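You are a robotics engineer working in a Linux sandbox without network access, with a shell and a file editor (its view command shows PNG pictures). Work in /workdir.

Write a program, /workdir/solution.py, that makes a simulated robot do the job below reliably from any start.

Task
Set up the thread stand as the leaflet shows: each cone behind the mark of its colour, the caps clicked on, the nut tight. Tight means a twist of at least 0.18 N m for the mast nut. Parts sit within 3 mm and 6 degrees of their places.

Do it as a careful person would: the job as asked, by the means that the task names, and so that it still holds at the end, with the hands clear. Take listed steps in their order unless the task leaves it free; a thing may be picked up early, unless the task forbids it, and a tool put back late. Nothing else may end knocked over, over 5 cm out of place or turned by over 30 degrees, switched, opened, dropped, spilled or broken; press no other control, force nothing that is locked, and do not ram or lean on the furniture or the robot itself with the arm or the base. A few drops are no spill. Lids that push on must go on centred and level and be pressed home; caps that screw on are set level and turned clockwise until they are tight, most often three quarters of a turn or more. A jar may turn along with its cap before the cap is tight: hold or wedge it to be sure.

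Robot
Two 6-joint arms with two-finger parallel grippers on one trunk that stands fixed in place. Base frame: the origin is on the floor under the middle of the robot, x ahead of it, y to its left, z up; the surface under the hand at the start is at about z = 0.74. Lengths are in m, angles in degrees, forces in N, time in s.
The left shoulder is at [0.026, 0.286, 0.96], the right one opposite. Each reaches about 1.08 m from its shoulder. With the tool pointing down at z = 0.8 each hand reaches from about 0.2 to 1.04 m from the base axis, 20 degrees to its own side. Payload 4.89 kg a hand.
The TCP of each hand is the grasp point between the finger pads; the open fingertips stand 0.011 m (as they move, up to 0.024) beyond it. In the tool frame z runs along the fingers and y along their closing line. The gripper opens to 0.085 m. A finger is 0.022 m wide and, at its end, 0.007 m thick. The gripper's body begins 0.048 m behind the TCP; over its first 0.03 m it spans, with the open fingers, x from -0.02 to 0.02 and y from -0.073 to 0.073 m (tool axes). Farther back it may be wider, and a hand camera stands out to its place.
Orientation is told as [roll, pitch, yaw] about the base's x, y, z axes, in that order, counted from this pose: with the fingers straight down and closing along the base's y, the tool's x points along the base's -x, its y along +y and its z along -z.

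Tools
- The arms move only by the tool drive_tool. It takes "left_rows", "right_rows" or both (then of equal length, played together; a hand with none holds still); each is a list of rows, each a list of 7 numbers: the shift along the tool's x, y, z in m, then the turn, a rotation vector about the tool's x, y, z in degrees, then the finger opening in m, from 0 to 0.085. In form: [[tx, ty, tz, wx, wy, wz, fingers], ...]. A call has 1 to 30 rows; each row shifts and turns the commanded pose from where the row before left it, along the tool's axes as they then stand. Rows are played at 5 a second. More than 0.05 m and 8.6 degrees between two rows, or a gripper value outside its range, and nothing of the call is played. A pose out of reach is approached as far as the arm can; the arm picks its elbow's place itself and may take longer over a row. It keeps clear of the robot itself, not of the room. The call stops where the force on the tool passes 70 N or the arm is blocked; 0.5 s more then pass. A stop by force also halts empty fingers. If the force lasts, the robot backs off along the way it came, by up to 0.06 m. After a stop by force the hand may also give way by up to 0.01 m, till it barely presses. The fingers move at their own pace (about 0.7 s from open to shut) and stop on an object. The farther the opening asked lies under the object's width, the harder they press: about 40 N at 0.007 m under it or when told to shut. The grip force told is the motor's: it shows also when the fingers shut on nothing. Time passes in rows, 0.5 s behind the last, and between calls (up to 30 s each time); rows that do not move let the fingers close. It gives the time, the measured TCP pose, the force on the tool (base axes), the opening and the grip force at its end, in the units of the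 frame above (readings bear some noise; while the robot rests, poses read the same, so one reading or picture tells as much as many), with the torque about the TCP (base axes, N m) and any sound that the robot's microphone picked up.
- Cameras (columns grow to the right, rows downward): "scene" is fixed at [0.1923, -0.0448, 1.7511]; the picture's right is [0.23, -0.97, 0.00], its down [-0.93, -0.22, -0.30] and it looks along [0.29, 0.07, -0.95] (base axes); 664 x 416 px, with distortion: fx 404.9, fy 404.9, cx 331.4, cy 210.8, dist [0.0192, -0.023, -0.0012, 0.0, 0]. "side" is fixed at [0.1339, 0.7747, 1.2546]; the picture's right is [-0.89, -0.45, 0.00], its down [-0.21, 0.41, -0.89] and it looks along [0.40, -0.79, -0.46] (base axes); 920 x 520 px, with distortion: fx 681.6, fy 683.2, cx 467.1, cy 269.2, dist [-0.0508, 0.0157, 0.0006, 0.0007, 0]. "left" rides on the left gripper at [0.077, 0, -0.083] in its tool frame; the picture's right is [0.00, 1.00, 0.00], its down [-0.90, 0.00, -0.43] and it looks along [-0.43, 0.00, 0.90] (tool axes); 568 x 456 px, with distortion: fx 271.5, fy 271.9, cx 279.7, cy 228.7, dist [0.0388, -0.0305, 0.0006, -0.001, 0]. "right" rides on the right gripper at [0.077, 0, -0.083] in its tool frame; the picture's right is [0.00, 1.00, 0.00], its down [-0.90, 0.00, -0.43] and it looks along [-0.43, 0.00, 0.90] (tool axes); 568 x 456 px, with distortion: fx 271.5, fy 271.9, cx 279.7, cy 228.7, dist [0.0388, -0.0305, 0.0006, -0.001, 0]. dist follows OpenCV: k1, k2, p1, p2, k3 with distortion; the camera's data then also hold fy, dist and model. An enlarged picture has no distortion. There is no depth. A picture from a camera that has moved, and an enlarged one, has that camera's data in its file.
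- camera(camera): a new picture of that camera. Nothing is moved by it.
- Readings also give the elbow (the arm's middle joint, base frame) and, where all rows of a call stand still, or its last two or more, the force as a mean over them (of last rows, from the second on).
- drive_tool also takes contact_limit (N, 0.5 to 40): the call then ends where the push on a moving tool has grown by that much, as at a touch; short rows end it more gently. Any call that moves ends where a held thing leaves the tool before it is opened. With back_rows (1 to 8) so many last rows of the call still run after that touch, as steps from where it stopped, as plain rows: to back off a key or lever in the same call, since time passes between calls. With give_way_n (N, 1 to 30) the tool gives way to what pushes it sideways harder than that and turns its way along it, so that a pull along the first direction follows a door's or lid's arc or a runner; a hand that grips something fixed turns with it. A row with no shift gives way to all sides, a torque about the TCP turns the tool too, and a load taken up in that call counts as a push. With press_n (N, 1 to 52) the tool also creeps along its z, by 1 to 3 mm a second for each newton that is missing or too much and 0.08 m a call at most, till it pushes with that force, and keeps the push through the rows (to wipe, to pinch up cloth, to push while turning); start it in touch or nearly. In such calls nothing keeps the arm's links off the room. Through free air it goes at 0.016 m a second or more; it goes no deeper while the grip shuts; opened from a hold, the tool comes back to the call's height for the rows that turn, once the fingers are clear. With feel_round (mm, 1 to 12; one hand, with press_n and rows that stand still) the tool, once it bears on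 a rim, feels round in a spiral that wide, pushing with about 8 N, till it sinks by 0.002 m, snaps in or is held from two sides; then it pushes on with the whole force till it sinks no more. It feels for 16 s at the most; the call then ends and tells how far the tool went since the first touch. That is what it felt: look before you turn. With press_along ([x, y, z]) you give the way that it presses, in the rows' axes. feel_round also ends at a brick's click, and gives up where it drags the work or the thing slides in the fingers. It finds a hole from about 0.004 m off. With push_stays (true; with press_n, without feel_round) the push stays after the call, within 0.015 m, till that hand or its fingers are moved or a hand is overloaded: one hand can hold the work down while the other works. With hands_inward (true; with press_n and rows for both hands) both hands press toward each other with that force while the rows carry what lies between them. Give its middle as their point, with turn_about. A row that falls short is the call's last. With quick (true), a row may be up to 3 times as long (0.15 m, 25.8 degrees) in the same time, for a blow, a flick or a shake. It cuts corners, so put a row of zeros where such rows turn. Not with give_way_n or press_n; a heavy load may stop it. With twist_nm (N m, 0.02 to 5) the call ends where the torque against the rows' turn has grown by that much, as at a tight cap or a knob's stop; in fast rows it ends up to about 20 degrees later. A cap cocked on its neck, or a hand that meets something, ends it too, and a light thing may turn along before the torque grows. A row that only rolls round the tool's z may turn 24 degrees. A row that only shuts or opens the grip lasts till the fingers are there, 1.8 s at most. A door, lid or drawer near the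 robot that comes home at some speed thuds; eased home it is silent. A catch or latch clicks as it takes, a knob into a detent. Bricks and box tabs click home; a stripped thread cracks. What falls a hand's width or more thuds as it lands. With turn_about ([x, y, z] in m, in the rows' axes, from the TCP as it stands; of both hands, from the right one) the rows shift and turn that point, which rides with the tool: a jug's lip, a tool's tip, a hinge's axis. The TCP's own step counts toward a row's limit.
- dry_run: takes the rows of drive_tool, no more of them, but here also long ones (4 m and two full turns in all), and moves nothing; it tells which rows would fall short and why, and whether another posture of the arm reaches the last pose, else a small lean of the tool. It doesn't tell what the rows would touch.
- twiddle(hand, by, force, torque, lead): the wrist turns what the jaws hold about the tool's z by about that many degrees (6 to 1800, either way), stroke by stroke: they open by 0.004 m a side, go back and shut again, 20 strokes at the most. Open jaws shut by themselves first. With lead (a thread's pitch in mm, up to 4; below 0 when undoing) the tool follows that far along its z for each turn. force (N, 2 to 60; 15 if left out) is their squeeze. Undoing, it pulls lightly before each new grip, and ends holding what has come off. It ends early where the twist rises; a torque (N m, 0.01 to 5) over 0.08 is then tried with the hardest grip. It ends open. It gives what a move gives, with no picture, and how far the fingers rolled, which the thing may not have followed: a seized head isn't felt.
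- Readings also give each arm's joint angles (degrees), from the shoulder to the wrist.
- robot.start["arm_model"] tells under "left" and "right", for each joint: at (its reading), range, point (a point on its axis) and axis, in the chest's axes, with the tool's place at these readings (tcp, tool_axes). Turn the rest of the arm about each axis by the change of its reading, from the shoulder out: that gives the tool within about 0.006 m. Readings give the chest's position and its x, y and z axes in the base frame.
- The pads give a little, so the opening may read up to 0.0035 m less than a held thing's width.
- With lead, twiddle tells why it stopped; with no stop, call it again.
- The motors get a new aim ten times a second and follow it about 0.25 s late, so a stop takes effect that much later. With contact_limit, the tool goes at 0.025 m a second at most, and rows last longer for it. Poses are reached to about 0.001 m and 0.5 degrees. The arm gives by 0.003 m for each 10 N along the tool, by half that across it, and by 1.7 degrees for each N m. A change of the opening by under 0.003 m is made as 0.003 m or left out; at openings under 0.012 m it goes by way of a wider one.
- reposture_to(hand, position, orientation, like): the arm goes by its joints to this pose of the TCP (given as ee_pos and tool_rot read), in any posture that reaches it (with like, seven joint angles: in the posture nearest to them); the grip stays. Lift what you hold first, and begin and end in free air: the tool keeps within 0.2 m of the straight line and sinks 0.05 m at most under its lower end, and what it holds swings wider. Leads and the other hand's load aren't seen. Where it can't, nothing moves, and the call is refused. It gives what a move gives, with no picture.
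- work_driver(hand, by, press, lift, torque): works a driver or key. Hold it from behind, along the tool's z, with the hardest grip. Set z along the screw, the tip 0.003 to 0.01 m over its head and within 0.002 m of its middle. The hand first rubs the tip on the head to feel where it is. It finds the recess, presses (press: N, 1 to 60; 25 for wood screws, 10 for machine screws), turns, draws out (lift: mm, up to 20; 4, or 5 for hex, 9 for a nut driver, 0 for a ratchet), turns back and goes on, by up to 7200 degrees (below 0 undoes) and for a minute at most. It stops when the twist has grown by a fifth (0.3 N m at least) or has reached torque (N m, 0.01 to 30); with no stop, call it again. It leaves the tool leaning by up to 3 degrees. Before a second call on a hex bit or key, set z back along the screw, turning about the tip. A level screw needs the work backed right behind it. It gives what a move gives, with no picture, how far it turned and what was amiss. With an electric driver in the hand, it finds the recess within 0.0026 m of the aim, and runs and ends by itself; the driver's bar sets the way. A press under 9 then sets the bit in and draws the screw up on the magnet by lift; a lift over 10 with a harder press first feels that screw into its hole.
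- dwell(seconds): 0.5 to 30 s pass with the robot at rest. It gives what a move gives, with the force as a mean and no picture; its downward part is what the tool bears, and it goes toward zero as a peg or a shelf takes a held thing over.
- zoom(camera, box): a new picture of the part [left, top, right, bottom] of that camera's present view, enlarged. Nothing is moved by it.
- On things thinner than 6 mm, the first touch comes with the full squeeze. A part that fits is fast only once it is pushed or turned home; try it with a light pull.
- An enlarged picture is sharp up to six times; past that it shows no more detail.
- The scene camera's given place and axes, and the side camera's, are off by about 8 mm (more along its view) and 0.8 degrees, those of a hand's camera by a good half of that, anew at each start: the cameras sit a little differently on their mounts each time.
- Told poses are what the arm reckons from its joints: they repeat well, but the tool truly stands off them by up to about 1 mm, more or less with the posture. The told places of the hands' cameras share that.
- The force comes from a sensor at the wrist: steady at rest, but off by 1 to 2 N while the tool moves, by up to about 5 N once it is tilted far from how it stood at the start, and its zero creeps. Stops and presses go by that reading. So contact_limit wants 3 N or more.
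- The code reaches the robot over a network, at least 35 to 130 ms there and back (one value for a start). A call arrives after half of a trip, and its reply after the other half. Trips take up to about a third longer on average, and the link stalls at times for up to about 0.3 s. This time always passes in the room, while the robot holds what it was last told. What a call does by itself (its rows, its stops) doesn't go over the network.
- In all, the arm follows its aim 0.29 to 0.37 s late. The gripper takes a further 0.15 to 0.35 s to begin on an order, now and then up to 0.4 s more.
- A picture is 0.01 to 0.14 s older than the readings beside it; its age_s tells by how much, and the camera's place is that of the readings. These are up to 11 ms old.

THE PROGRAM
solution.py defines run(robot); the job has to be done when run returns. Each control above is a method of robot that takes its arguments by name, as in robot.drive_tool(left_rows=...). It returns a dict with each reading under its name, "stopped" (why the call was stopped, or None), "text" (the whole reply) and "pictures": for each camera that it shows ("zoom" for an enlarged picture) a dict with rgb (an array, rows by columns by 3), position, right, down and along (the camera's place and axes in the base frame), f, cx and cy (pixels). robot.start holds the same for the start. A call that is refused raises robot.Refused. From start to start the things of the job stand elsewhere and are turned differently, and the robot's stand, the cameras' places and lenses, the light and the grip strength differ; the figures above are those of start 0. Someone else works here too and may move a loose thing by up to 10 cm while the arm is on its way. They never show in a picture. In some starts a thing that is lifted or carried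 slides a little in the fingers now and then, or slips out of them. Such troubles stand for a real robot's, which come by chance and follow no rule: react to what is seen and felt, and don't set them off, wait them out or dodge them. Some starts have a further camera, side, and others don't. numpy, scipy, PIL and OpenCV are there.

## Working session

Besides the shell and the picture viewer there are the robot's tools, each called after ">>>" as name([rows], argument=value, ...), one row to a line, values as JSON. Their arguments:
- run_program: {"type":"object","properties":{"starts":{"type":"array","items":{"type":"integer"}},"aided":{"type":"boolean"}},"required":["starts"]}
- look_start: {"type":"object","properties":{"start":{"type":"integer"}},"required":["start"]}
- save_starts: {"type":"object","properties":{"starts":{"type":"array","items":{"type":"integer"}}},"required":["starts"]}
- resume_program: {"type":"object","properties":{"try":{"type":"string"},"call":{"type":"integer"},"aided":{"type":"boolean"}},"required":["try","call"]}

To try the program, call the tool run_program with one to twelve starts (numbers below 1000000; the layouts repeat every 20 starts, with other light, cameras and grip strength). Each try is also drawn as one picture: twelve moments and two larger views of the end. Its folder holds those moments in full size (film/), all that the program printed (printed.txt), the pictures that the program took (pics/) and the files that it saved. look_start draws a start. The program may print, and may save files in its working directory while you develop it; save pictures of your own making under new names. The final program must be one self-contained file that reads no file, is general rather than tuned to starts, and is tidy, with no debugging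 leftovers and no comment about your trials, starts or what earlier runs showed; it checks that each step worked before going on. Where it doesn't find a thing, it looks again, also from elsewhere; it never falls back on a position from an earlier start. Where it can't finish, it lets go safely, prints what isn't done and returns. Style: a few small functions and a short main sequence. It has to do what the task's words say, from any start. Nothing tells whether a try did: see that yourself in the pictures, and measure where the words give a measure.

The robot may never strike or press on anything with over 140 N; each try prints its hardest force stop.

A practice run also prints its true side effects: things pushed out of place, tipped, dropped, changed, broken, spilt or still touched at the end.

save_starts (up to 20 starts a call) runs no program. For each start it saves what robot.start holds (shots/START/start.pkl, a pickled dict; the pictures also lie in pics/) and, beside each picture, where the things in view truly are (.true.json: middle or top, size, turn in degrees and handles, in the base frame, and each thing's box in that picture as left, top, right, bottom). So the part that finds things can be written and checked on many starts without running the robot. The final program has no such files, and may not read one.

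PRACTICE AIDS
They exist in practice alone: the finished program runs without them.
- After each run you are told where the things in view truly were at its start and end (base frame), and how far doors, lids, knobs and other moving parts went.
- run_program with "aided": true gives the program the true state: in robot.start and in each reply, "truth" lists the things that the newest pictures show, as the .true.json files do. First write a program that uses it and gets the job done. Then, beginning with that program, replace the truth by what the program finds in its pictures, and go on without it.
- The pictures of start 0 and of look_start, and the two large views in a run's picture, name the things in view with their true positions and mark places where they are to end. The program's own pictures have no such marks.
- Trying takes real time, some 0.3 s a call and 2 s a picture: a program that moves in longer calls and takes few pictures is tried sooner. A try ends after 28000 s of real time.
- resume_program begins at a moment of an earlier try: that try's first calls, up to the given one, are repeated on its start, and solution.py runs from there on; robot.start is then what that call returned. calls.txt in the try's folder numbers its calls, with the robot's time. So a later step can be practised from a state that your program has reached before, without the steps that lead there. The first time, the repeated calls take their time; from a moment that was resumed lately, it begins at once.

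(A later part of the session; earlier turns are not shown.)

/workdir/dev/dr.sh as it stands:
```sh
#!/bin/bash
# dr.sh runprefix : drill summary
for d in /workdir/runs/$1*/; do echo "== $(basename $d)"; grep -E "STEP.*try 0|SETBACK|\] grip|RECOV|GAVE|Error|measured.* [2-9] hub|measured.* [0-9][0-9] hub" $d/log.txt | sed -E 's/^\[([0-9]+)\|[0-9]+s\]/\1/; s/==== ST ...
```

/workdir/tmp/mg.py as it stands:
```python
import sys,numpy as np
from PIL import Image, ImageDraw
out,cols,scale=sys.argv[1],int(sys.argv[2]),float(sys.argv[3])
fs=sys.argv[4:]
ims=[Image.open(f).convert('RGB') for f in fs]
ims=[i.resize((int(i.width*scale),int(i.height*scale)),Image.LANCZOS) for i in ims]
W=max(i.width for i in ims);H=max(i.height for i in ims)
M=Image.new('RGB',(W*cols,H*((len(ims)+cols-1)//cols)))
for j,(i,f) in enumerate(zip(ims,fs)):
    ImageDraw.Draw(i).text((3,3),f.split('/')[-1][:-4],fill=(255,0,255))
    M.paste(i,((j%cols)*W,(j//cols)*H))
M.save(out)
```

>>> run_program(starts=[0,26,33,37], aided=true)

```text
start 0: the program ran to its end; ended at 856 s after 476 calls; force stops 0; side effects: none; picture: runs/025_start0/film.png
truly, at the start (base frame, m): thread stand base middle [0.608, -0.043, 0.801], turned -88.0 degrees; cone cushion middle [0.439, 0.239, 0.744], turned -77.0 degrees; cone holder middle [0.432, -0.094, 0.758], turned 77.0 degrees; thread cone middle [0.718, 0.184, 0.782], turned 179.0 degrees; cone cushion middle [0.42, -0.277, 0.744], turned -156.0 degrees; cone holder middle [0.65, 0.431, 0.758], turned -27.0 degrees; thread cone middle [0.631, 0.182, 0.782], turned -88.0 degrees; cone cushion middle [0.506, 0.142, 0.744], turned 145.0 degrees; cone holder middle [0.549, 0.336, 0.758], turned -59.0 degrees; thread cone middle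 [0.839, 0.259, 0.782], turned -104.0 degrees; cone cushion middle [0.49, 0.055, 0.744], turned 93.0 degrees; cone holder middle [0.54, 0.241, 0.758], turned 50.0 degrees; thread cone middle [0.636, 0.28, 0.782], turned -71.0 degrees; mast foot middle [0.659, -0.25, 0.795], turned -86.0 degrees; mast rod middle [0.663, -0.31, 0.802], turned -86.0 degrees; thread guide bar middle [0.71, -0.068, 0.745], turned 99.0 degrees
truly, at the end (base frame, m): thread stand base middle [0.608, -0.043, 0.801], turned -88.0 degrees; cone cushion middle [0.439, 0.239, 0.744], turned -77.0 degrees; cone holder middle [0.432, -0.094, 0.758], turned 77.0 degrees; thread cone middle [0.817, 0.424, 0.763], turned -26.0 degrees; cone cushion middle [0.42, -0.277, 0.744], turned -156.0 degrees; cone holder middle [0.63, 0.538, 0.758], turned -14.0 degrees; thread cone middle [0.624, 0.377, 0.782], turned -152.0 degrees; cone cushion middle [0.497, 0.105, 0.744], turned 168.0 degrees; cone holder middle [0.549, 0.336, 0.758], turned -59.0 degrees; thread cone middle [0.839, 0.259, 0.782], turned -104.0 degrees; cone cushion middle [0.488, 0.039, 0.744], turned 98.0 degrees; cone holder middle [0.479, 0.431, 0.758], turned -55.0 degrees; thread cone middle [0.636, 0.28, 0.782], turned -71.0 degrees; mast foot middle [0.659, -0.25, 0.795], turned -86.0 degrees; mast rod middle [0.663, -0.31, 0.802], turned -86.0 degrees; thread guide bar middle [0.71, -0.068, 0.745], turned 99.0 degrees

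start 26: the program ran to its end; ended at 542 s after 321 calls; force stops 0; side effects: none; picture: runs/025_start26/film.png
truly, at the start (base frame, m): thread stand base middle [0.465, -0.073, 0.801], turned -87.0 degrees; cone cushion middle [0.598, -0.005, 0.744], turned 142.0 degrees; cone holder middle [0.756, 0.241, 0.758], turned 179.0 degrees; thread cone middle [0.624, 0.104, 0.782], turned -113.0 degrees; cone cushion middle [0.365, 0.161, 0.744], turned 86.0 degrees; cone holder middle [0.568, 0.305, 0.758], turned 119.0 degrees; thread cone middle [0.44, 0.14, 0.782], turned -97.0 degrees; cone cushion middle [0.304, -0.447, 0.744], turned -17.0 degrees; cone holder middle [0.299, 0.273, 0.758], turned 63.0 degrees; thread cone middle [0.593, 0.21, 0.782], turned -82.0 degrees; cone cushion middle [0.592, -0.18, 0.744], turned 7.0 degrees; cone holder middle [0.414, 0.238, 0.758], turned 147.0 degrees; thread cone middle [0.491, 0.222, 0.782], turned -81.0 degrees; mast foot middle [0.507, -0.325, 0.795], turned -82.0 degrees; mast rod middle [0.516, -0.385, 0.802], turned -82.0 degrees; thread guide bar middle [0.314, -0.065, 0.745], turned -91.0 degrees
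truly, at the end (base frame, m): thread stand base middle [0.465, -0.073, 0.801], turned -87.0 degrees; cone cushion middle [0.598, -0.005, 0.744], turned 142.0 degrees; cone holder middle [0.384, 0.303, 0.758], turned 8.0 degrees; thread cone middle [0.707, 0.303, 0.782], turned 178.0 degrees; cone cushion middle [0.359, 0.154, 0.744], turned 85.0 degrees; cone holder middle [0.568, 0.305, 0.758], turned 119.0 degrees; thread cone middle [0.599, 0.097, 0.782], turned 152.0 degrees; cone cushion middle [0.304, -0.447, 0.744], turned -17.0 degrees; cone holder middle [0.299, 0.273, 0.758], turned 63.0 degrees; thread cone middle [0.593, 0.21, 0.782], turned -82.0 degrees; cone cushion middle [0.592, -0.18, 0.744], turned 7.0 degrees; cone holder middle [0.233, -0.148, 0.756], turned 56.0 degrees; thread cone middle [0.491, 0.222, 0.782], turned -81.0 degrees; mast foot middle [0.507, -0.325, 0.795], turned -82.0 degrees; mast rod middle [0.516, -0.385, 0.802], turned -82.0 degrees; thread guide bar middle [0.314, -0.065, 0.745], turned -91.0 degrees

start 33: the program ran to its end; ended at 848 s after 462 calls; force stops 1, the hardest at 70 N; side effects: none; picture: runs/025_start33/film.png
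truly, at the start (base frame, m): thread stand base middle [0.671, 0.012, 0.801], turned -88.0 degrees; cone cushion middle [0.571, 0.121, 0.744], turned 162.0 degrees; cone holder middle [0.565, 0.226, 0.758], turned -170.0 degrees; thread cone middle [0.767, 0.227, 0.782], turned -88.0 degrees; cone cushion middle [0.483, 0.224, 0.744], turned -39.0 degrees; cone holder middle [0.685, 0.404, 0.758], turned -153.0 degrees; thread cone middle [0.634, 0.221, 0.782], turned 164.0 degrees; cone cushion middle [0.765, -0.017, 0.744], turned -86.0 degrees; cone holder middle [0.781, 0.138, 0.758], turned 131.0 degrees; thread cone middle [0.768, 0.32, 0.782], turned -85.0 degrees; cone cushion middle [0.492, -0.203, 0.744], turned -3.0 degrees; cone holder middle [0.512, 0.358, 0.758], turned -179.0 degrees; thread cone middle [0.651, 0.333, 0.782], turned -100.0 degrees; mast foot middle [0.711, -0.195, 0.795], turned -94.0 degrees; mast rod middle [0.707, -0.255, 0.802], turned -94.0 degrees; thread guide bar middle [0.476, -0.007, 0.745], turned 106.0 degrees
truly, at the end (base frame, m): thread stand base middle [0.672, 0.012, 0.801], turned -88.0 degrees; cone cushion middle [0.571, 0.121, 0.744], turned 162.0 degrees; cone holder middle [0.56, 0.22, 0.758], turned -170.0 degrees; thread cone middle [0.812, -0.301, 0.782], turned -17.0 degrees; cone cushion middle [0.483, 0.22, 0.744], turned -38.0 degrees; cone holder middle [0.587, 0.406, 0.758], turned 72.0 degrees; thread cone middle [0.812, -0.199, 0.782], turned 13.0 degrees; cone cushion middle [0.765, -0.017, 0.744], turned -86.0 degrees; cone holder middle [0.801, 0.103, 0.758], turned 143.0 degrees; thread cone middle [0.768, 0.32, 0.782], turned -85.0 degrees; cone cushion middle [0.492, -0.203, 0.744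], turned -3.0 degrees; cone holder middle [0.517, 0.363, 0.758], turned -178.0 degrees; thread cone middle [0.651, 0.333, 0.782], turned -100.0 degrees; mast foot middle [0.711, -0.195, 0.795], turned -94.0 degrees; mast rod middle [0.707, -0.255, 0.802], turned -94.0 degrees; thread guide bar middle [0.476, -0.007, 0.745], turned 106.0 degrees

start 37: the program ran to its end; ended at 917 s after 522 calls; force stops 0; side effects: none; picture: runs/025_start37/film.png
truly, at the start (base frame, m): thread stand base middle [0.522, -0.13, 0.801], turned -90.0 degrees; cone cushion middle [0.596, 0.24, 0.744], turned 81.0 degrees; cone holder middle [0.666, -0.077, 0.758], turned 163.0 degrees; thread cone middle [0.635, 0.112, 0.782], turned -89.0 degrees; cone cushion middle [0.423, -0.001, 0.744], turned -168.0 degrees; cone holder middle [0.608, 0.029, 0.758], turned 5.0 degrees; thread cone middle [0.53, 0.091, 0.782], turned -84.0 degrees; cone cushion middle [0.385, -0.187, 0.744], turned 66.0 degrees; cone holder middle [0.417, -0.1, 0.758], turned -34.0 degrees; thread cone middle [0.716, 0.15, 0.782], turned -79.0 degrees; cone cushion middle [0.343, -0.305, 0.744], turned -41.0 degrees; cone holder middle [0.426, 0.163, 0.758], turned 73.0 degrees; thread cone middle [0.517, 0.174, 0.782], turned -86.0 degrees; mast foot middle [0.548, -0.357, 0.795], turned -92.0 degrees; mast rod middle [0.546, -0.417, 0.802], turned -92.0 degrees; thread guide bar middle [0.335, 0.01, 0.745], turned -81.0 degrees
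truly, at the end (base frame, m): thread stand base middle [0.522, -0.13, 0.801], turned -90.0 degrees; cone cushion middle [0.623, 0.387, 0.744], turned 92.0 degrees; cone holder middle [0.666, -0.077, 0.758], turned 163.0 degrees; thread cone middle [0.397, 0.241, 0.782], turned -144.0 degrees; cone cushion middle [0.423, -0.001, 0.744], turned -168.0 degrees; cone holder middle [0.646, -0.474, 0.758], turned -39.0 degrees; thread cone middle [0.418, 0.118, 0.782], turned 144.0 degrees; cone cushion middle [0.385, -0.187, 0.744], turned 66.0 degrees; cone holder middle [0.417, -0.1, 0.758], turned -34.0 degrees; thread cone middle [0.716, 0.15, 0.782], turned -79.0 degrees; cone cushion middle [0.343, -0.305, 0.744], turned -41.0 degrees; cone holder middle [0.503, 0.132, 0.756], turned 41.0 degrees; thread cone middle [0.517, 0.174, 0.782], turned -86.0 degrees; mast foot middle [0.548, -0.357, 0.795], turned -92.0 degrees; mast rod middle [0.546, -0.417, 0.802], turned -92.0 degrees; thread guide bar middle [0.335, 0.01, 0.745], turned -81.0 degrees
```

```bash
cd /workdir && W=2000 dev/dr.sh 025
```

```text
== 025_start0
48   4 holder: g(0.2,0.) t0.0 g(0.1,0.) OK
106 8 yellow: g(0.,0.) t95.6 g(-9.62,0.) t95.8 165 !! the left hand can't get at the yellow cone t95.7 197 !! the left hand can't get at the yellow cone t95.7 228 !! the left hand can't get at the yellow cone t95.8 260 !! the left hand can't get at the yellow cone 262 GAVE UP yellow cone ine 1509, in persist     if attempt > 4: raise ValueError ValueError
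264 9 green: g(-0.2,0.) t95.9 g(-0.21,-40.) t0.1 g(-0.1,0.) OK
339 12 cap: g(-0.2,0.) t0.0 g(-75.1,0.) 389 !! the fingers met something on the way to the cap t0.0 g(-75.,0.) 426 !! the fingers met something on the way to the cap t0.0 g(0.,0.) OK 

== 025_start26
48   4 holder: g(-14.9,0.) t0.0 g(59.7,0.) OK
106 8 yellow: g(0.,0.) t95.8 g(1.81,20.) t95.7 g(-105.39,-40.) t0.0 g(0.2,0.) OK
199 9 green: g(0.,0.) t0.1 g(0.,0.) OK
257 12 cap: g(-0.1,0.) 265 !! no cap where it seemed to be t0.0 g(0.1,0.) OK 

== 025_start33
48   4 holder: g(-29.7,0.) t0.0 g(30.1,0.) OK
106 8 yellow: g(-0.3,0.) t95.5 g(1.33,0.) t96.0 165 !! the left hand can't get at the yellow cone t95.5 g(83.11,-40.) t0.1 g(0.,0.) OK
233 9 green: g(0.,0.) t95.0 g(-31.91,0.) 293 !! the green cone has been moved t95.8 g(87.14,-20.) t0.1 g(0.1,0.) OK
360 12 cap: g(0.1,0.) t99.6 g(40.95,0.) 412 !! the fingers missed the cap t0.1 g(0.,0.) OK 

== 025_start37
48   4 holder: g(-0.2,0.) t95.2 90 !! the left hand can't get at the holder t96.8 122 !! the right hand can't get at the holder t0.0 g(-60.,0.) 157 !! no holder where it seemed to be t0.0 g(-60.,0.) OK
204 8 yellow: g(-0.1,0.) t95.3 g(-34.72,20.) t95.5 g(-104.11,-40.) t0.1 g(0.1,0.) OK
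299 9 green: g(-0.1,0.) t95.8 g(-14.21,0.) t95.9 361 !! the left hand can't get at the green cone t95.9 394 !! the right hand can't get at the green cone t95.9 g(82.31,-20.) t0.1 g(0.1,0.) OK
461 12 cap: g(0.2,0.) t0.0 g(0.,0.) OK 
```

```bash
cd /workdir && c() { awk "/^\[$2\|/,/^\[$3\|/" runs/$1/log.txt | grep -v -E "hyp|off goal| fit " | sed 's/  */ /g; s/, /,/g; s/TRUE.*centre/T/; s/.size.*//' | cut -c1-${4:-200}; echo; }; c 025_start0 162 165 250; grep -E "STOP" runs/025_start33/log.txt | grep -v contact_limit | cut -c1-300; c 025_start33 163 165 250;  c 025_start37 359 361 250; c 025_start0 386 389
```

```text
[162|248s] drive l 6 t 282.4 [0.7918,0.4249,0.9227] [0.2,0.7,-105.1] F [-1.4,0.3,0.3] gap 0.0571 0.1 Tq [-0.03,-0.18,-0.02] 
[162|248s] > take yellow cone
[162|248s] > pick left yellow cone yellow cone
[163|252s] drive l 27 t 288.6 [0.7946,0.4316,0.9294] [0.3,0.2,74.9] F [-0.6,0.0,0.2] gap 0.0851 0.0 Tq [0.02,-0.1,-0.01] 

[411|596s]    drive l 1  t 747.9 [0.6156, -0.1108, 0.7893] [-0.2, -0.1, 38.8] F [1.4, -0.6, 5.2] gap 0.0032 33.7 Tq [-0.06, -0.04, -0.03] STOP stops so far: 1, the hardest at 70 N / stopped in row 1 (left hand): the force on the tool passed its limit at 70 N (the readings are from after the stop); t
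[163|247s] drive l 27 t 298.0 [0.5658,-0.0243,0.9299] [0.0,0.0,75.0] F [0.7,0.2,0.9] gap 0.0852 0.1 Tq [-0.02,0.09,0.01] 

[359|536s] drive l 27 t 638.4 [0.6464,0.2398,0.9302] [-0.2,0.0,75.0] F [0.3,0.2,0.0] gap 0.0852 0.0 Tq [-0.04,0.05,0.01] 

[386|560s] drive r 16 t 680.9 [0.6125,-0.2264,0.7986] [-0.1,-0.2,-75.2] F [-0.5,-0.2,0.0] gap 0.03 0.0 Tq [0.02,-0.07,0.02] 
[387|561s] measured cap 1 hub [ 613.2 -227.2 749.6] tilt 0.1 head 147.3 T': [0.659,-0.25,0.795],
[388|562s] drive r 3 t 682.5 [0.6131,-0.2279,0.7889] [-0.1,-0.2,-75.2] F [-0.2,-0.1,0.1] gap 0.03 0.1 Tq [0.01,-0.04,0.03] 
[389|563s] drive r 1 {'contact_limit': 5} t 683.6 [0.6129,-0.2278,0.7874] [0.0,-0.2,-75.2] F [-0.6,-0.1,0.2] gap 0.03 0.0 Tq [0.0,-0.08,0.02] STOP stopped in row 1 (right hand): the force on the tool 
```

```bash
cd /workdir && grep -E "^\[16[45]\|" runs/025_start0/log.txt | grep -v -E "hyp| fit" | cut -c1-150;  grep -E "^\[16[45]\|" runs/025_start33/log.txt | grep -v -E "hyp| fit" | cut -c1-150; grep -E "^\[36[01]\|" runs/025_start37/log.txt | grep -v -E "hyp| fit" | cut -c1-150; grep -E "^\[40[5-9]\||^\[41[01]\|" runs/025_start33/log.txt | grep -v -E "hyp| fit|off g" | cut -c1-170; python3 tmp/mg.py tmp/m.png 3 0.75 runs/025_start33/f40[3-9]*.jpg runs/025_start0/f38[3-7]*.jpg $(ls runs/025_start37/pics/*left.png | awk -F/ '$4+0>100 && $4+0<125' | head -1) $(ls runs/025_start37/f08*.jpg | tail -1)
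```

```text
[165|255s] measured yellow cone 7 hub [817.5 424.1 763. ] tilt 95.8 head -111.7 TRUE {'name': 'thread cone', 'centre': [0.817, 0.424, 0.763], 'size': 
[165|255s] SETBACK the left hand can't get at the yellow cone
[165|255s] PRINT Setback: the left hand can't get at the yellow cone
[165|251s] measured yellow cone 7 hub [535.7 -17.5 762.5] tilt 96.0 head -97.0 TRUE {'name': 'thread cone', 'centre': [0.535, -0.017, 0.763], 'size': 
[165|251s] SETBACK the left hand can't get at the yellow cone
[165|251s] PRINT Setback: the left hand can't get at the yellow cone
[361|540s] measured green cone 7 hub [618.8 246.7 762. ] tilt 95.9 head -97.5 TRUE {'name': 'thread cone', 'centre': [0.619, 0.247, 0.763], 'size': [0
[361|540s] SETBACK the left hand can't get at the green cone
[361|540s] PRINT Setback: the left hand can't get at the green cone
[405|590s] measured cap 9 hub [ 622.1 -100.8  756.9] tilt 99.6 head 40.9 TRUE {'name': 'thread stand base', 'centre': [0.671, 0.012, 0.801], 'size': [0.32, 0.088, 0.122],
[406|590s] grip [40.95  0.    0.05] 0.6s
[407|592s]    drive l 12  t 742.4 [0.6167, -0.1058, 0.8149] [0.0, 0.0, 40.8] F [0.6, -0.2, 0.3] gap 0.046 0.0 Tq [0.02, 0.07, 0.02]  
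[408|592s] measured cap 1 hub [ 621.5 -105.8  756.4] tilt 99.7 head 38.8 TRUE {'name': 'mast foot', 'centre': [0.711, -0.195, 0.795], 'size': [0.022, 0.018, 0.102], 'yaw'
[409|593s]    drive l 3  t 744.1 [0.6158, -0.1104, 0.8047] [0.0, 0.0, 38.8] F [0.7, 0.4, 0.3] gap 0.046 0.0 Tq [-0.05, 0.1, 0.01]  
[410|594s]    drive l 1 {'contact_limit': 5} t 746.0 [0.6157, -0.1102, 0.7774] [0.1, 0.0, 38.8] F [0.4, 0.1, 0.5] gap 0.046 0.0 Tq [-0.01, 0.05, 0.02]  
[411|596s]    drive l 1  t 747.9 [0.6156, -0.1108, 0.7893] [-0.2, -0.1, 38.8] F [1.4, -0.6, 5.2] gap 0.0032 33.7 Tq [-0.06, -0.04, -0.03] STOP stops so far: 1, the hardesls: cannot access 'runs/025_start37/f08*.jpg': No such file or directory
```

View /workdir/tmp/m.png

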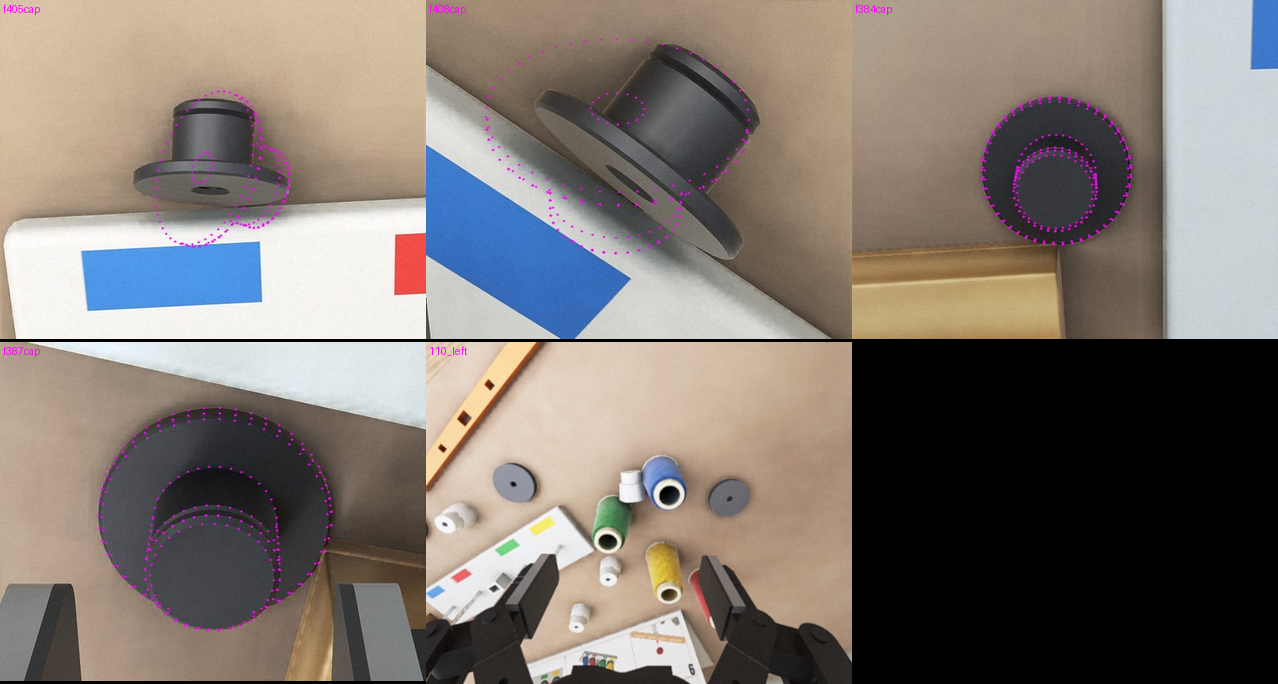

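```bash
cd /workdir && wc -l dev/*.py && cat dev/a_geom.py dev/b_parts.py
```

```text
   179 dev/a_geom.py
    91 dev/b_parts.py
   410 dev/c_vision.py
   161 dev/d_arm.py
    31 dev/e1.py
    26 dev/e10.py
    34 dev/e2.py
    20 dev/e3.py
    15 dev/e4.py
    42 dev/e5.py
    23 dev/e6.py
    24 dev/e7.py
    13 dev/e8.py
    21 dev/e9.py
   207 dev/e_bench.py
   483 dev/f_job.py
    46 dev/lib0.py
    27 dev/off.py
    13 dev/off2.py
    43 dev/v0.py
   131 dev/z_debug.py
  2040 total
import contextlib
import itertools
from collections import namedtuple
from functools import cached_property, lru_cache

import cv2
import numpy as np
from scipy.optimize import least_squares
from scipy.spatial.transform import Rotation

MM = 0.001
UP = np.array([0.0, 0.0, 1.0])


# ---------------------------------------------------------------- frames

def frame(position=(0, 0, 0), turn=(0, 0, 0)):
    """4x4 pose from a position and a rotation vector in degrees."""
    pose = np.eye(4)
    pose[:3, :3] = Rotation.from_rotvec(turn, degrees=True).as_matrix()
    pose[:3, 3] = position
    return pose


def inv(pose):
    return np.linalg.inv(pose)


def carry(pose, points):
    return np.asarray(points, float) @ pose[:3, :3].T + pose[:3, 3]


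def unit(vectors):
    return vectors / np.maximum(np.linalg.norm(vectors, axis=-1, keepdims=True), 1e-12)


def turn_of(pose):
    return Rotation.from_matrix(pose[:3, :3]).as_rotvec(degrees=True)


def heading(pose, axis=0):
    return np.degrees(np.arctan2(pose[1, axis], pose[0, axis]))


def tilt(pose):
    return np.degrees(np.arccos(np.clip(pose[2, 2], -1, 1)))


def wrap(angle, period=360):
    return (angle + period / 2) % period - period / 2


def apart(a, b):
    """Level distance of two poses."""
    return np.linalg.norm(a[:2, 3] - b[:2, 3])


def shifted(pose, shift):
    return frame(shift) @ pose


def raised(pose, height):
    return shifted(pose, UP * height)


def turned(pose, turn):
    """The pose turned on the spot, about base axes."""
    return shifted(frame(turn=turn) @ shifted(pose, -pose[:3, 3]), pose[:3, 3])


# ---------------------------------------------------------------- shapes (given in mm, kept in m)

def circle(x, y, radius, z, count=36):
    """Points of a level circle, with their tangents."""
    a = np.arange(count) * 2 * np.pi / count
    return np.c_[x + radius * np.cos(a), y + radius * np.sin(a), z + 0 * a, -np.sin(a), np.cos(a), 0 * a]


def line(a, b):
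    """Points of a straight edge, with their tangents."""
    a, b = np.array(a, float), np.array(b, float)
    count = int(np.clip(np.linalg.norm(b - a) / (2 * MM), 4, 20))
    steps = np.arange(1, count + 1) / (count + 1)
    return np.c_[a + np.outer(steps, b - a), np.tile(unit(b - a), (count, 1))]


class Round:
    """An upright cylinder or cone frustum."""

    def __init__(self, low_radius, top_radius, low, top, x=0, y=0):
        self.r0, self.r1, self.z0, self.z1, self.x, self.y = MM * np.array([low_radius, top_radius, low, top, x, y])

    def corners(self):
        return self.rims()[:, :3]

    def rims(self):
        ends = {(self.r0, self.z0), (self.r1, self.z1)}
        return np.vstack([circle(self.x, self.y, r, z, int(np.clip(r / MM * 4, 16, 48))) for r, z in ends])

    def edges(self, eye):
        if self.z1 - self.z0 < 4 * MM:
            return self.rims()
        slope = (self.r1 - self.r0) / (self.z1 - self.z0)
        dx, dy = eye[0] - self.x, eye[1] - self.y
        cos = (self.r0 + slope * (eye[2] - self.z0)) / max(np.hypot(dx, dy), 1e-9)
        flanks = np.arctan2(dy, dx) + np.arccos(cos) * np.array([-1, 1]) if abs(cos) < 1 else []
        return np.vstack([self.rims()] + [line(*[(self.x + r * np.cos(a), self.y + r * np.sin(a), z)
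                                                 for r, z in ((self.r0, self.z0), (self.r1, self.z1))]) for a in flanks])

    def distance(self, p):
        radius = np.interp(p[..., 2], [self.z0, self.z1], [self.r0, self.r1])
        return outside(np.hypot(p[..., 0] - self.x, p[..., 1] - self.y) - radius,
                       np.maximum(self.z0 - p[..., 2], p[..., 2] - self.z1))


class Box:
    """An upright box; with no height, a rectangle."""

    def __init__(self, length, width, low, top, x=0, y=0):
        self.middle = MM * np.array([x, y, (low + top) / 2])
        self.half = MM * np.array([length, width, top - low]) / 2

    def corners(self):
        return self.middle + self.half * np.array(list(itertools.product((-1, 1), repeat=3)))

    def edges(self, eye):
        c = self.corners()
        pairs = {(i, i | bit) for i in range(8) for bit in (1, 2, 4) if not i & bit}
        return np.vstack([line(c[i], c[j]) for i, j in sorted(pairs) if self.half[2] > 0 or not (i | j) & 1])

    def distance(self, p):
        return outside(*np.moveaxis(np.abs(p - self.middle) - self.half, -1, 0))


class Stroke:
    """A single straight edge."""

    def __init__(self, start, end):
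        self.points = line(MM * np.array(start), MM * np.array(end))

    def edges(self, eye):
        return self.points


def outside(*overshoots):
    """Signed distance from how far a point lies beyond each pair of faces."""
    beyond = np.array(overshoots)
    return np.linalg.norm(np.maximum(beyond, 0), axis=0) + np.minimum(beyond.max(axis=0), 0)


def ring(radius, z, x=0, y=0):
    return Round(radius, radius, z, z, x, y)


def corners(solids):
    return np.vstack([solid.corners() for solid in solids])


def distance(solids, pose, points):
    local = carry(inv(pose), points)
    return np.min([solid.distance(local) for solid in solids] + [np.ones(local.shape[:-1])], axis=0)


def skin(solids):
    """Points all over the solids' surfaces."""
    points = [corners(solids)]
    for solid in solids:
        spans = zip(solid.corners().min(0), solid.corners().max(0))
        grid = np.stack(np.meshgrid(*[np.linspace(a, b, int((b - a) / (5 * MM)) + 2) for a, b in spans]), -1).reshape(-1, 3)
        points.append(grid[np.abs(solid.distance(grid) + 2 * MM) < 2.5 * MM])
    return np.vstack(points)


def hidden(points, eye, solids, pose):
    """Which points the solids hide from the eye."""
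    steps = np.r_[0.6, 1.2, 2, 3, 4.5, np.arange(6, 40, 3), np.arange(40, 260, 5)] * MM
    steps = np.minimum(steps, np.linalg.norm(eye - points, axis=1, keepdims=True) - 0.03)
    sight = points[:, None] + unit(eye - points)[:, None] * steps[..., None]
    return (distance(solids, pose, sight) < -0.15 * MM).any(axis=1)


# ---------------------------------------------------------------- the parts, the stand and the gripper

# solids: the body, standing on the origin; lines: holes and prints that show as edges; period: the turn that maps it
# onto itself (0 if round); width: across the grip; tips: height of the fingertips on it; squeeze: opening under width;
# lying: its tilt when it lies on its side (0 if it is flat and both its faces are alike); waist: height of the grip on
# it when it has tumbled; blank: those of its solids that lack its colour.
Kind = namedtuple("Kind", "name colour solids lines period width tips squeeze lying waist blank", defaults=(0,) * 6 + ((),))

TABLE_GUESS = 0.74
SLAB_TOP, SOCKET_TOP, PIN_TOP = 14, 35, 122
PIN_X, PIN_Y, MARK_Y = (-122, -52, 52, 122), 8, -32
THREAD_COLOURS = ("yellow", "green", "red", "blue")

PINS = [Round(3, 3, SLAB_TOP, PIN_TOP - 0.9, x, PIN_Y) for x in PIN_X]
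MARKS = [Box(39.4, 14.5, SLAB_TOP, SLAB_TOP, x, MARK_Y) for x in PIN_X]
SLAB = Box(320, 88, 0, SLAB_TOP)
STAND = Kind("stand", "white", PINS + [Box(23.8, 19.9, SLAB_TOP, SOCKET_TOP, 0, PIN_Y)],
             MARKS + [ring(2.1, PIN_TOP, x, PIN_Y) for x in PIN_X] + [Box(14.7, 10.7, SOCKET_TOP, SOCKET_TOP, 0, PIN_Y)], 360)
CUSHION = Kind("cushion", "dark", [Round(27, 27, 0, 8.4), Round(27, 26.4, 8.4, 9)], [ring(4.6, 9), ring(3.5, 7.9)],
               0, 54, 2, 10, 0, 6)
HOLDER = Kind("holder", "white", [Round(17.4, 15.2, 0, 22.5), Round(13, 13, 22.5, 35.2), Round(13, 12.3, 35.2, 36)],
              [ring(4.3, 36), ring(3.3, 35), ring(4.3, 0)], 0, 26, 24, 9, 95.6, 15)
TUBE_ENDS = [Round(26.5, 26.5, 0, 5), Round(15.1, 15.1, 78.5, 85)]
CONES = {colour: Kind(colour + " cone", colour, TUBE_ENDS + [Round(26.4, 18.5, 5, 78.5)], [ring(10.5, 85)],
                      0, 42.5, 53, 7.5, 96.2, 48, TUBE_ENDS) for colour in THREAD_COLOURS}
CAP = Kind("cap", "dark", [Round(17, 17, 0, 2), Round(17, 16.4, 2, 2.6), Round(9, 9, 2.6, 17.1), Round(9, 8.2, 17.1, 17.9)],
           [ring(9, 14.4), ring(3.5, 0)], 0, 18, 4.5, 18, 118, 1.3)
SHANK_END = [Box(13.6, 9.6, 0, 0)] * 4
FOOT = Kind("mast foot", "teal", [Box(13.8, 9.8, 0, 75), Box(21.8, 17.8, 75, 101.8)],
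            SHANK_END + [Box(14.8, 10.8, 101.5, 101.5)], 180, 18, 82, 18, 87, 48)
ROD = Kind("mast rod", "grey", [Box(13.8, 9.8, 0, 89), Box(21.8, 17.8, 89, 93.8), Box(13.8, 9.8, 93.8, 102.8),
                              Round(2.9, 2.9, 102.8, 115.2)], SHANK_END + [ring(2.1, 116)], 180, 18, 80, 18, 87.5, 48)
BAR = Kind("guide bar", "orange", [Box(267.6, 19.8, 0, 10)],
           [Box(14.9, 10.9, 10, 10)] + [Box(8.1, 8.1, 10, 10, x) for x in PIN_X], 180, 20, 1.5, 20, 0, 6)
NUT = Kind("nut", "red", [Round(7, 7, 0, 2.5), Round(13.1, 13.1, 2.5, 12.5)],
           [ring(12.6, 13), ring(4.2, 13), ring(3.3, 12.1), ring(3.8, 0)], 0, 26, 3.5, 7, 90, 7.5)
PIN_END = Kind("pin", None, [Round(3, 3, SLAB_TOP - PIN_TOP, -0.9)], [ring(2.1, 0)])
SOCKET = Kind("socket", None, [Box(23.8, 19.9, -21, 0)], [Box(14.7, 10.7, 0, 0)], 180)
FOOT_HEAD = Kind("foot's head", None, [Box(21.8, 17.8, -27, -0.2)], [Box(14.8, 10.8, -0.5, -0.5)], 180)
SPIGOT = Kind("spigot", None, [Box(21.8, 17.8, -14, -9.2), Box(13.8, 9.8, -9.2, -0.2), Round(2.9, 2.9, -0.2, 12.2)],
              [ring(2.1, 13)], 180)
STUD = Kind("stud", None, [Round(2.9, 2.9, -13, -0.8), Box(267.6, 19.8, -22, -12)],
            [ring(2.1, 0), Box(14.9, 10.9, -12, -12)], 180)
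RACK = Kind("rack", "wood", [Box(110, 56, 0, 24)], [], 180)
RACK_FLOOR, RACK_HOLE = 4, 30
LEAFLET = [Box(60, 420, 0, 297, 30), Box(60, 420, 30, 230, 90), Box(55, 420, 60, 160, 147)]
LEAFLET_LEAN = frame(turn=(0, 30, 0))
OPEN_PADS = Kind("pads", "dark", [], [Stroke((x0, side * y0, z0), (x1, side * y1, z1)) for side in (-1, 1) for x0, y0, z0, x1, y1, z1 in (
    (-11, 42.7, -22, -11, 42.7, 4), (-8, 43.15, 11, 8, 43.15, 11), (11, 44, 6.8, 11, 48.5, 6.8), (11, 44.5, -27.1, 11, 49, -27.1),
    (11, 44.05, -23, 11, 44.05, 5), (11, 50.3, -23, 11, 50.3, 3))])
PALM, WRIST = 47 * MM, 242 * MM
WRIST_JOINT = skin([Round(60, 60, -60, 60)])


def fingertip(opening):
    """How far the fingertips stand beyond the TCP: they swing on a 57 mm link."""
    return np.sqrt(0.05715 ** 2 - (opening / 2 - 0.0051) ** 2) - 0.0322


def gripper(opening):
    """The gripper's solids in the tool frame."""
    tip, half = fingertip(opening) / MM, opening / 2 / MM
    fingers = [Box(length, width, tip - back, tip - front, 0, side * (half + offset)) for side in (-1, 1)
               for length, width, back, front, offset in ((22, 7, 38, 0, 3.5), (22, 7, 45, 6, 10), (28, 32, 60, 42, 16))]
    return fingers + [Box(39, 2 * max(half + 32, 67), -100, tip - 58), Round(40, 40, -200, -95), Round(62, 62, -320, -190),
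                      Box(70, 30, -130, -86, 65), Box(24, 36, -125, -79, -46)]


@lru_cache
def gripper_skin(opening):
    return skin(gripper(opening))


def middle(kind):
    return (corners(kind.solids).min(0) + corners(kind.solids).max(0)) / 2


def hub(kind, pose):
    """The pose moved to the part's middle."""
    return pose @ frame(middle(kind))


def lowest(kind, pose):
    return carry(pose, corners(kind.solids))[:, 2].min()


def stood(kind, pose, floor):
    """The pose at the height where the part touches the level `floor`."""
    return raised(pose, floor - lowest(kind, pose))
```

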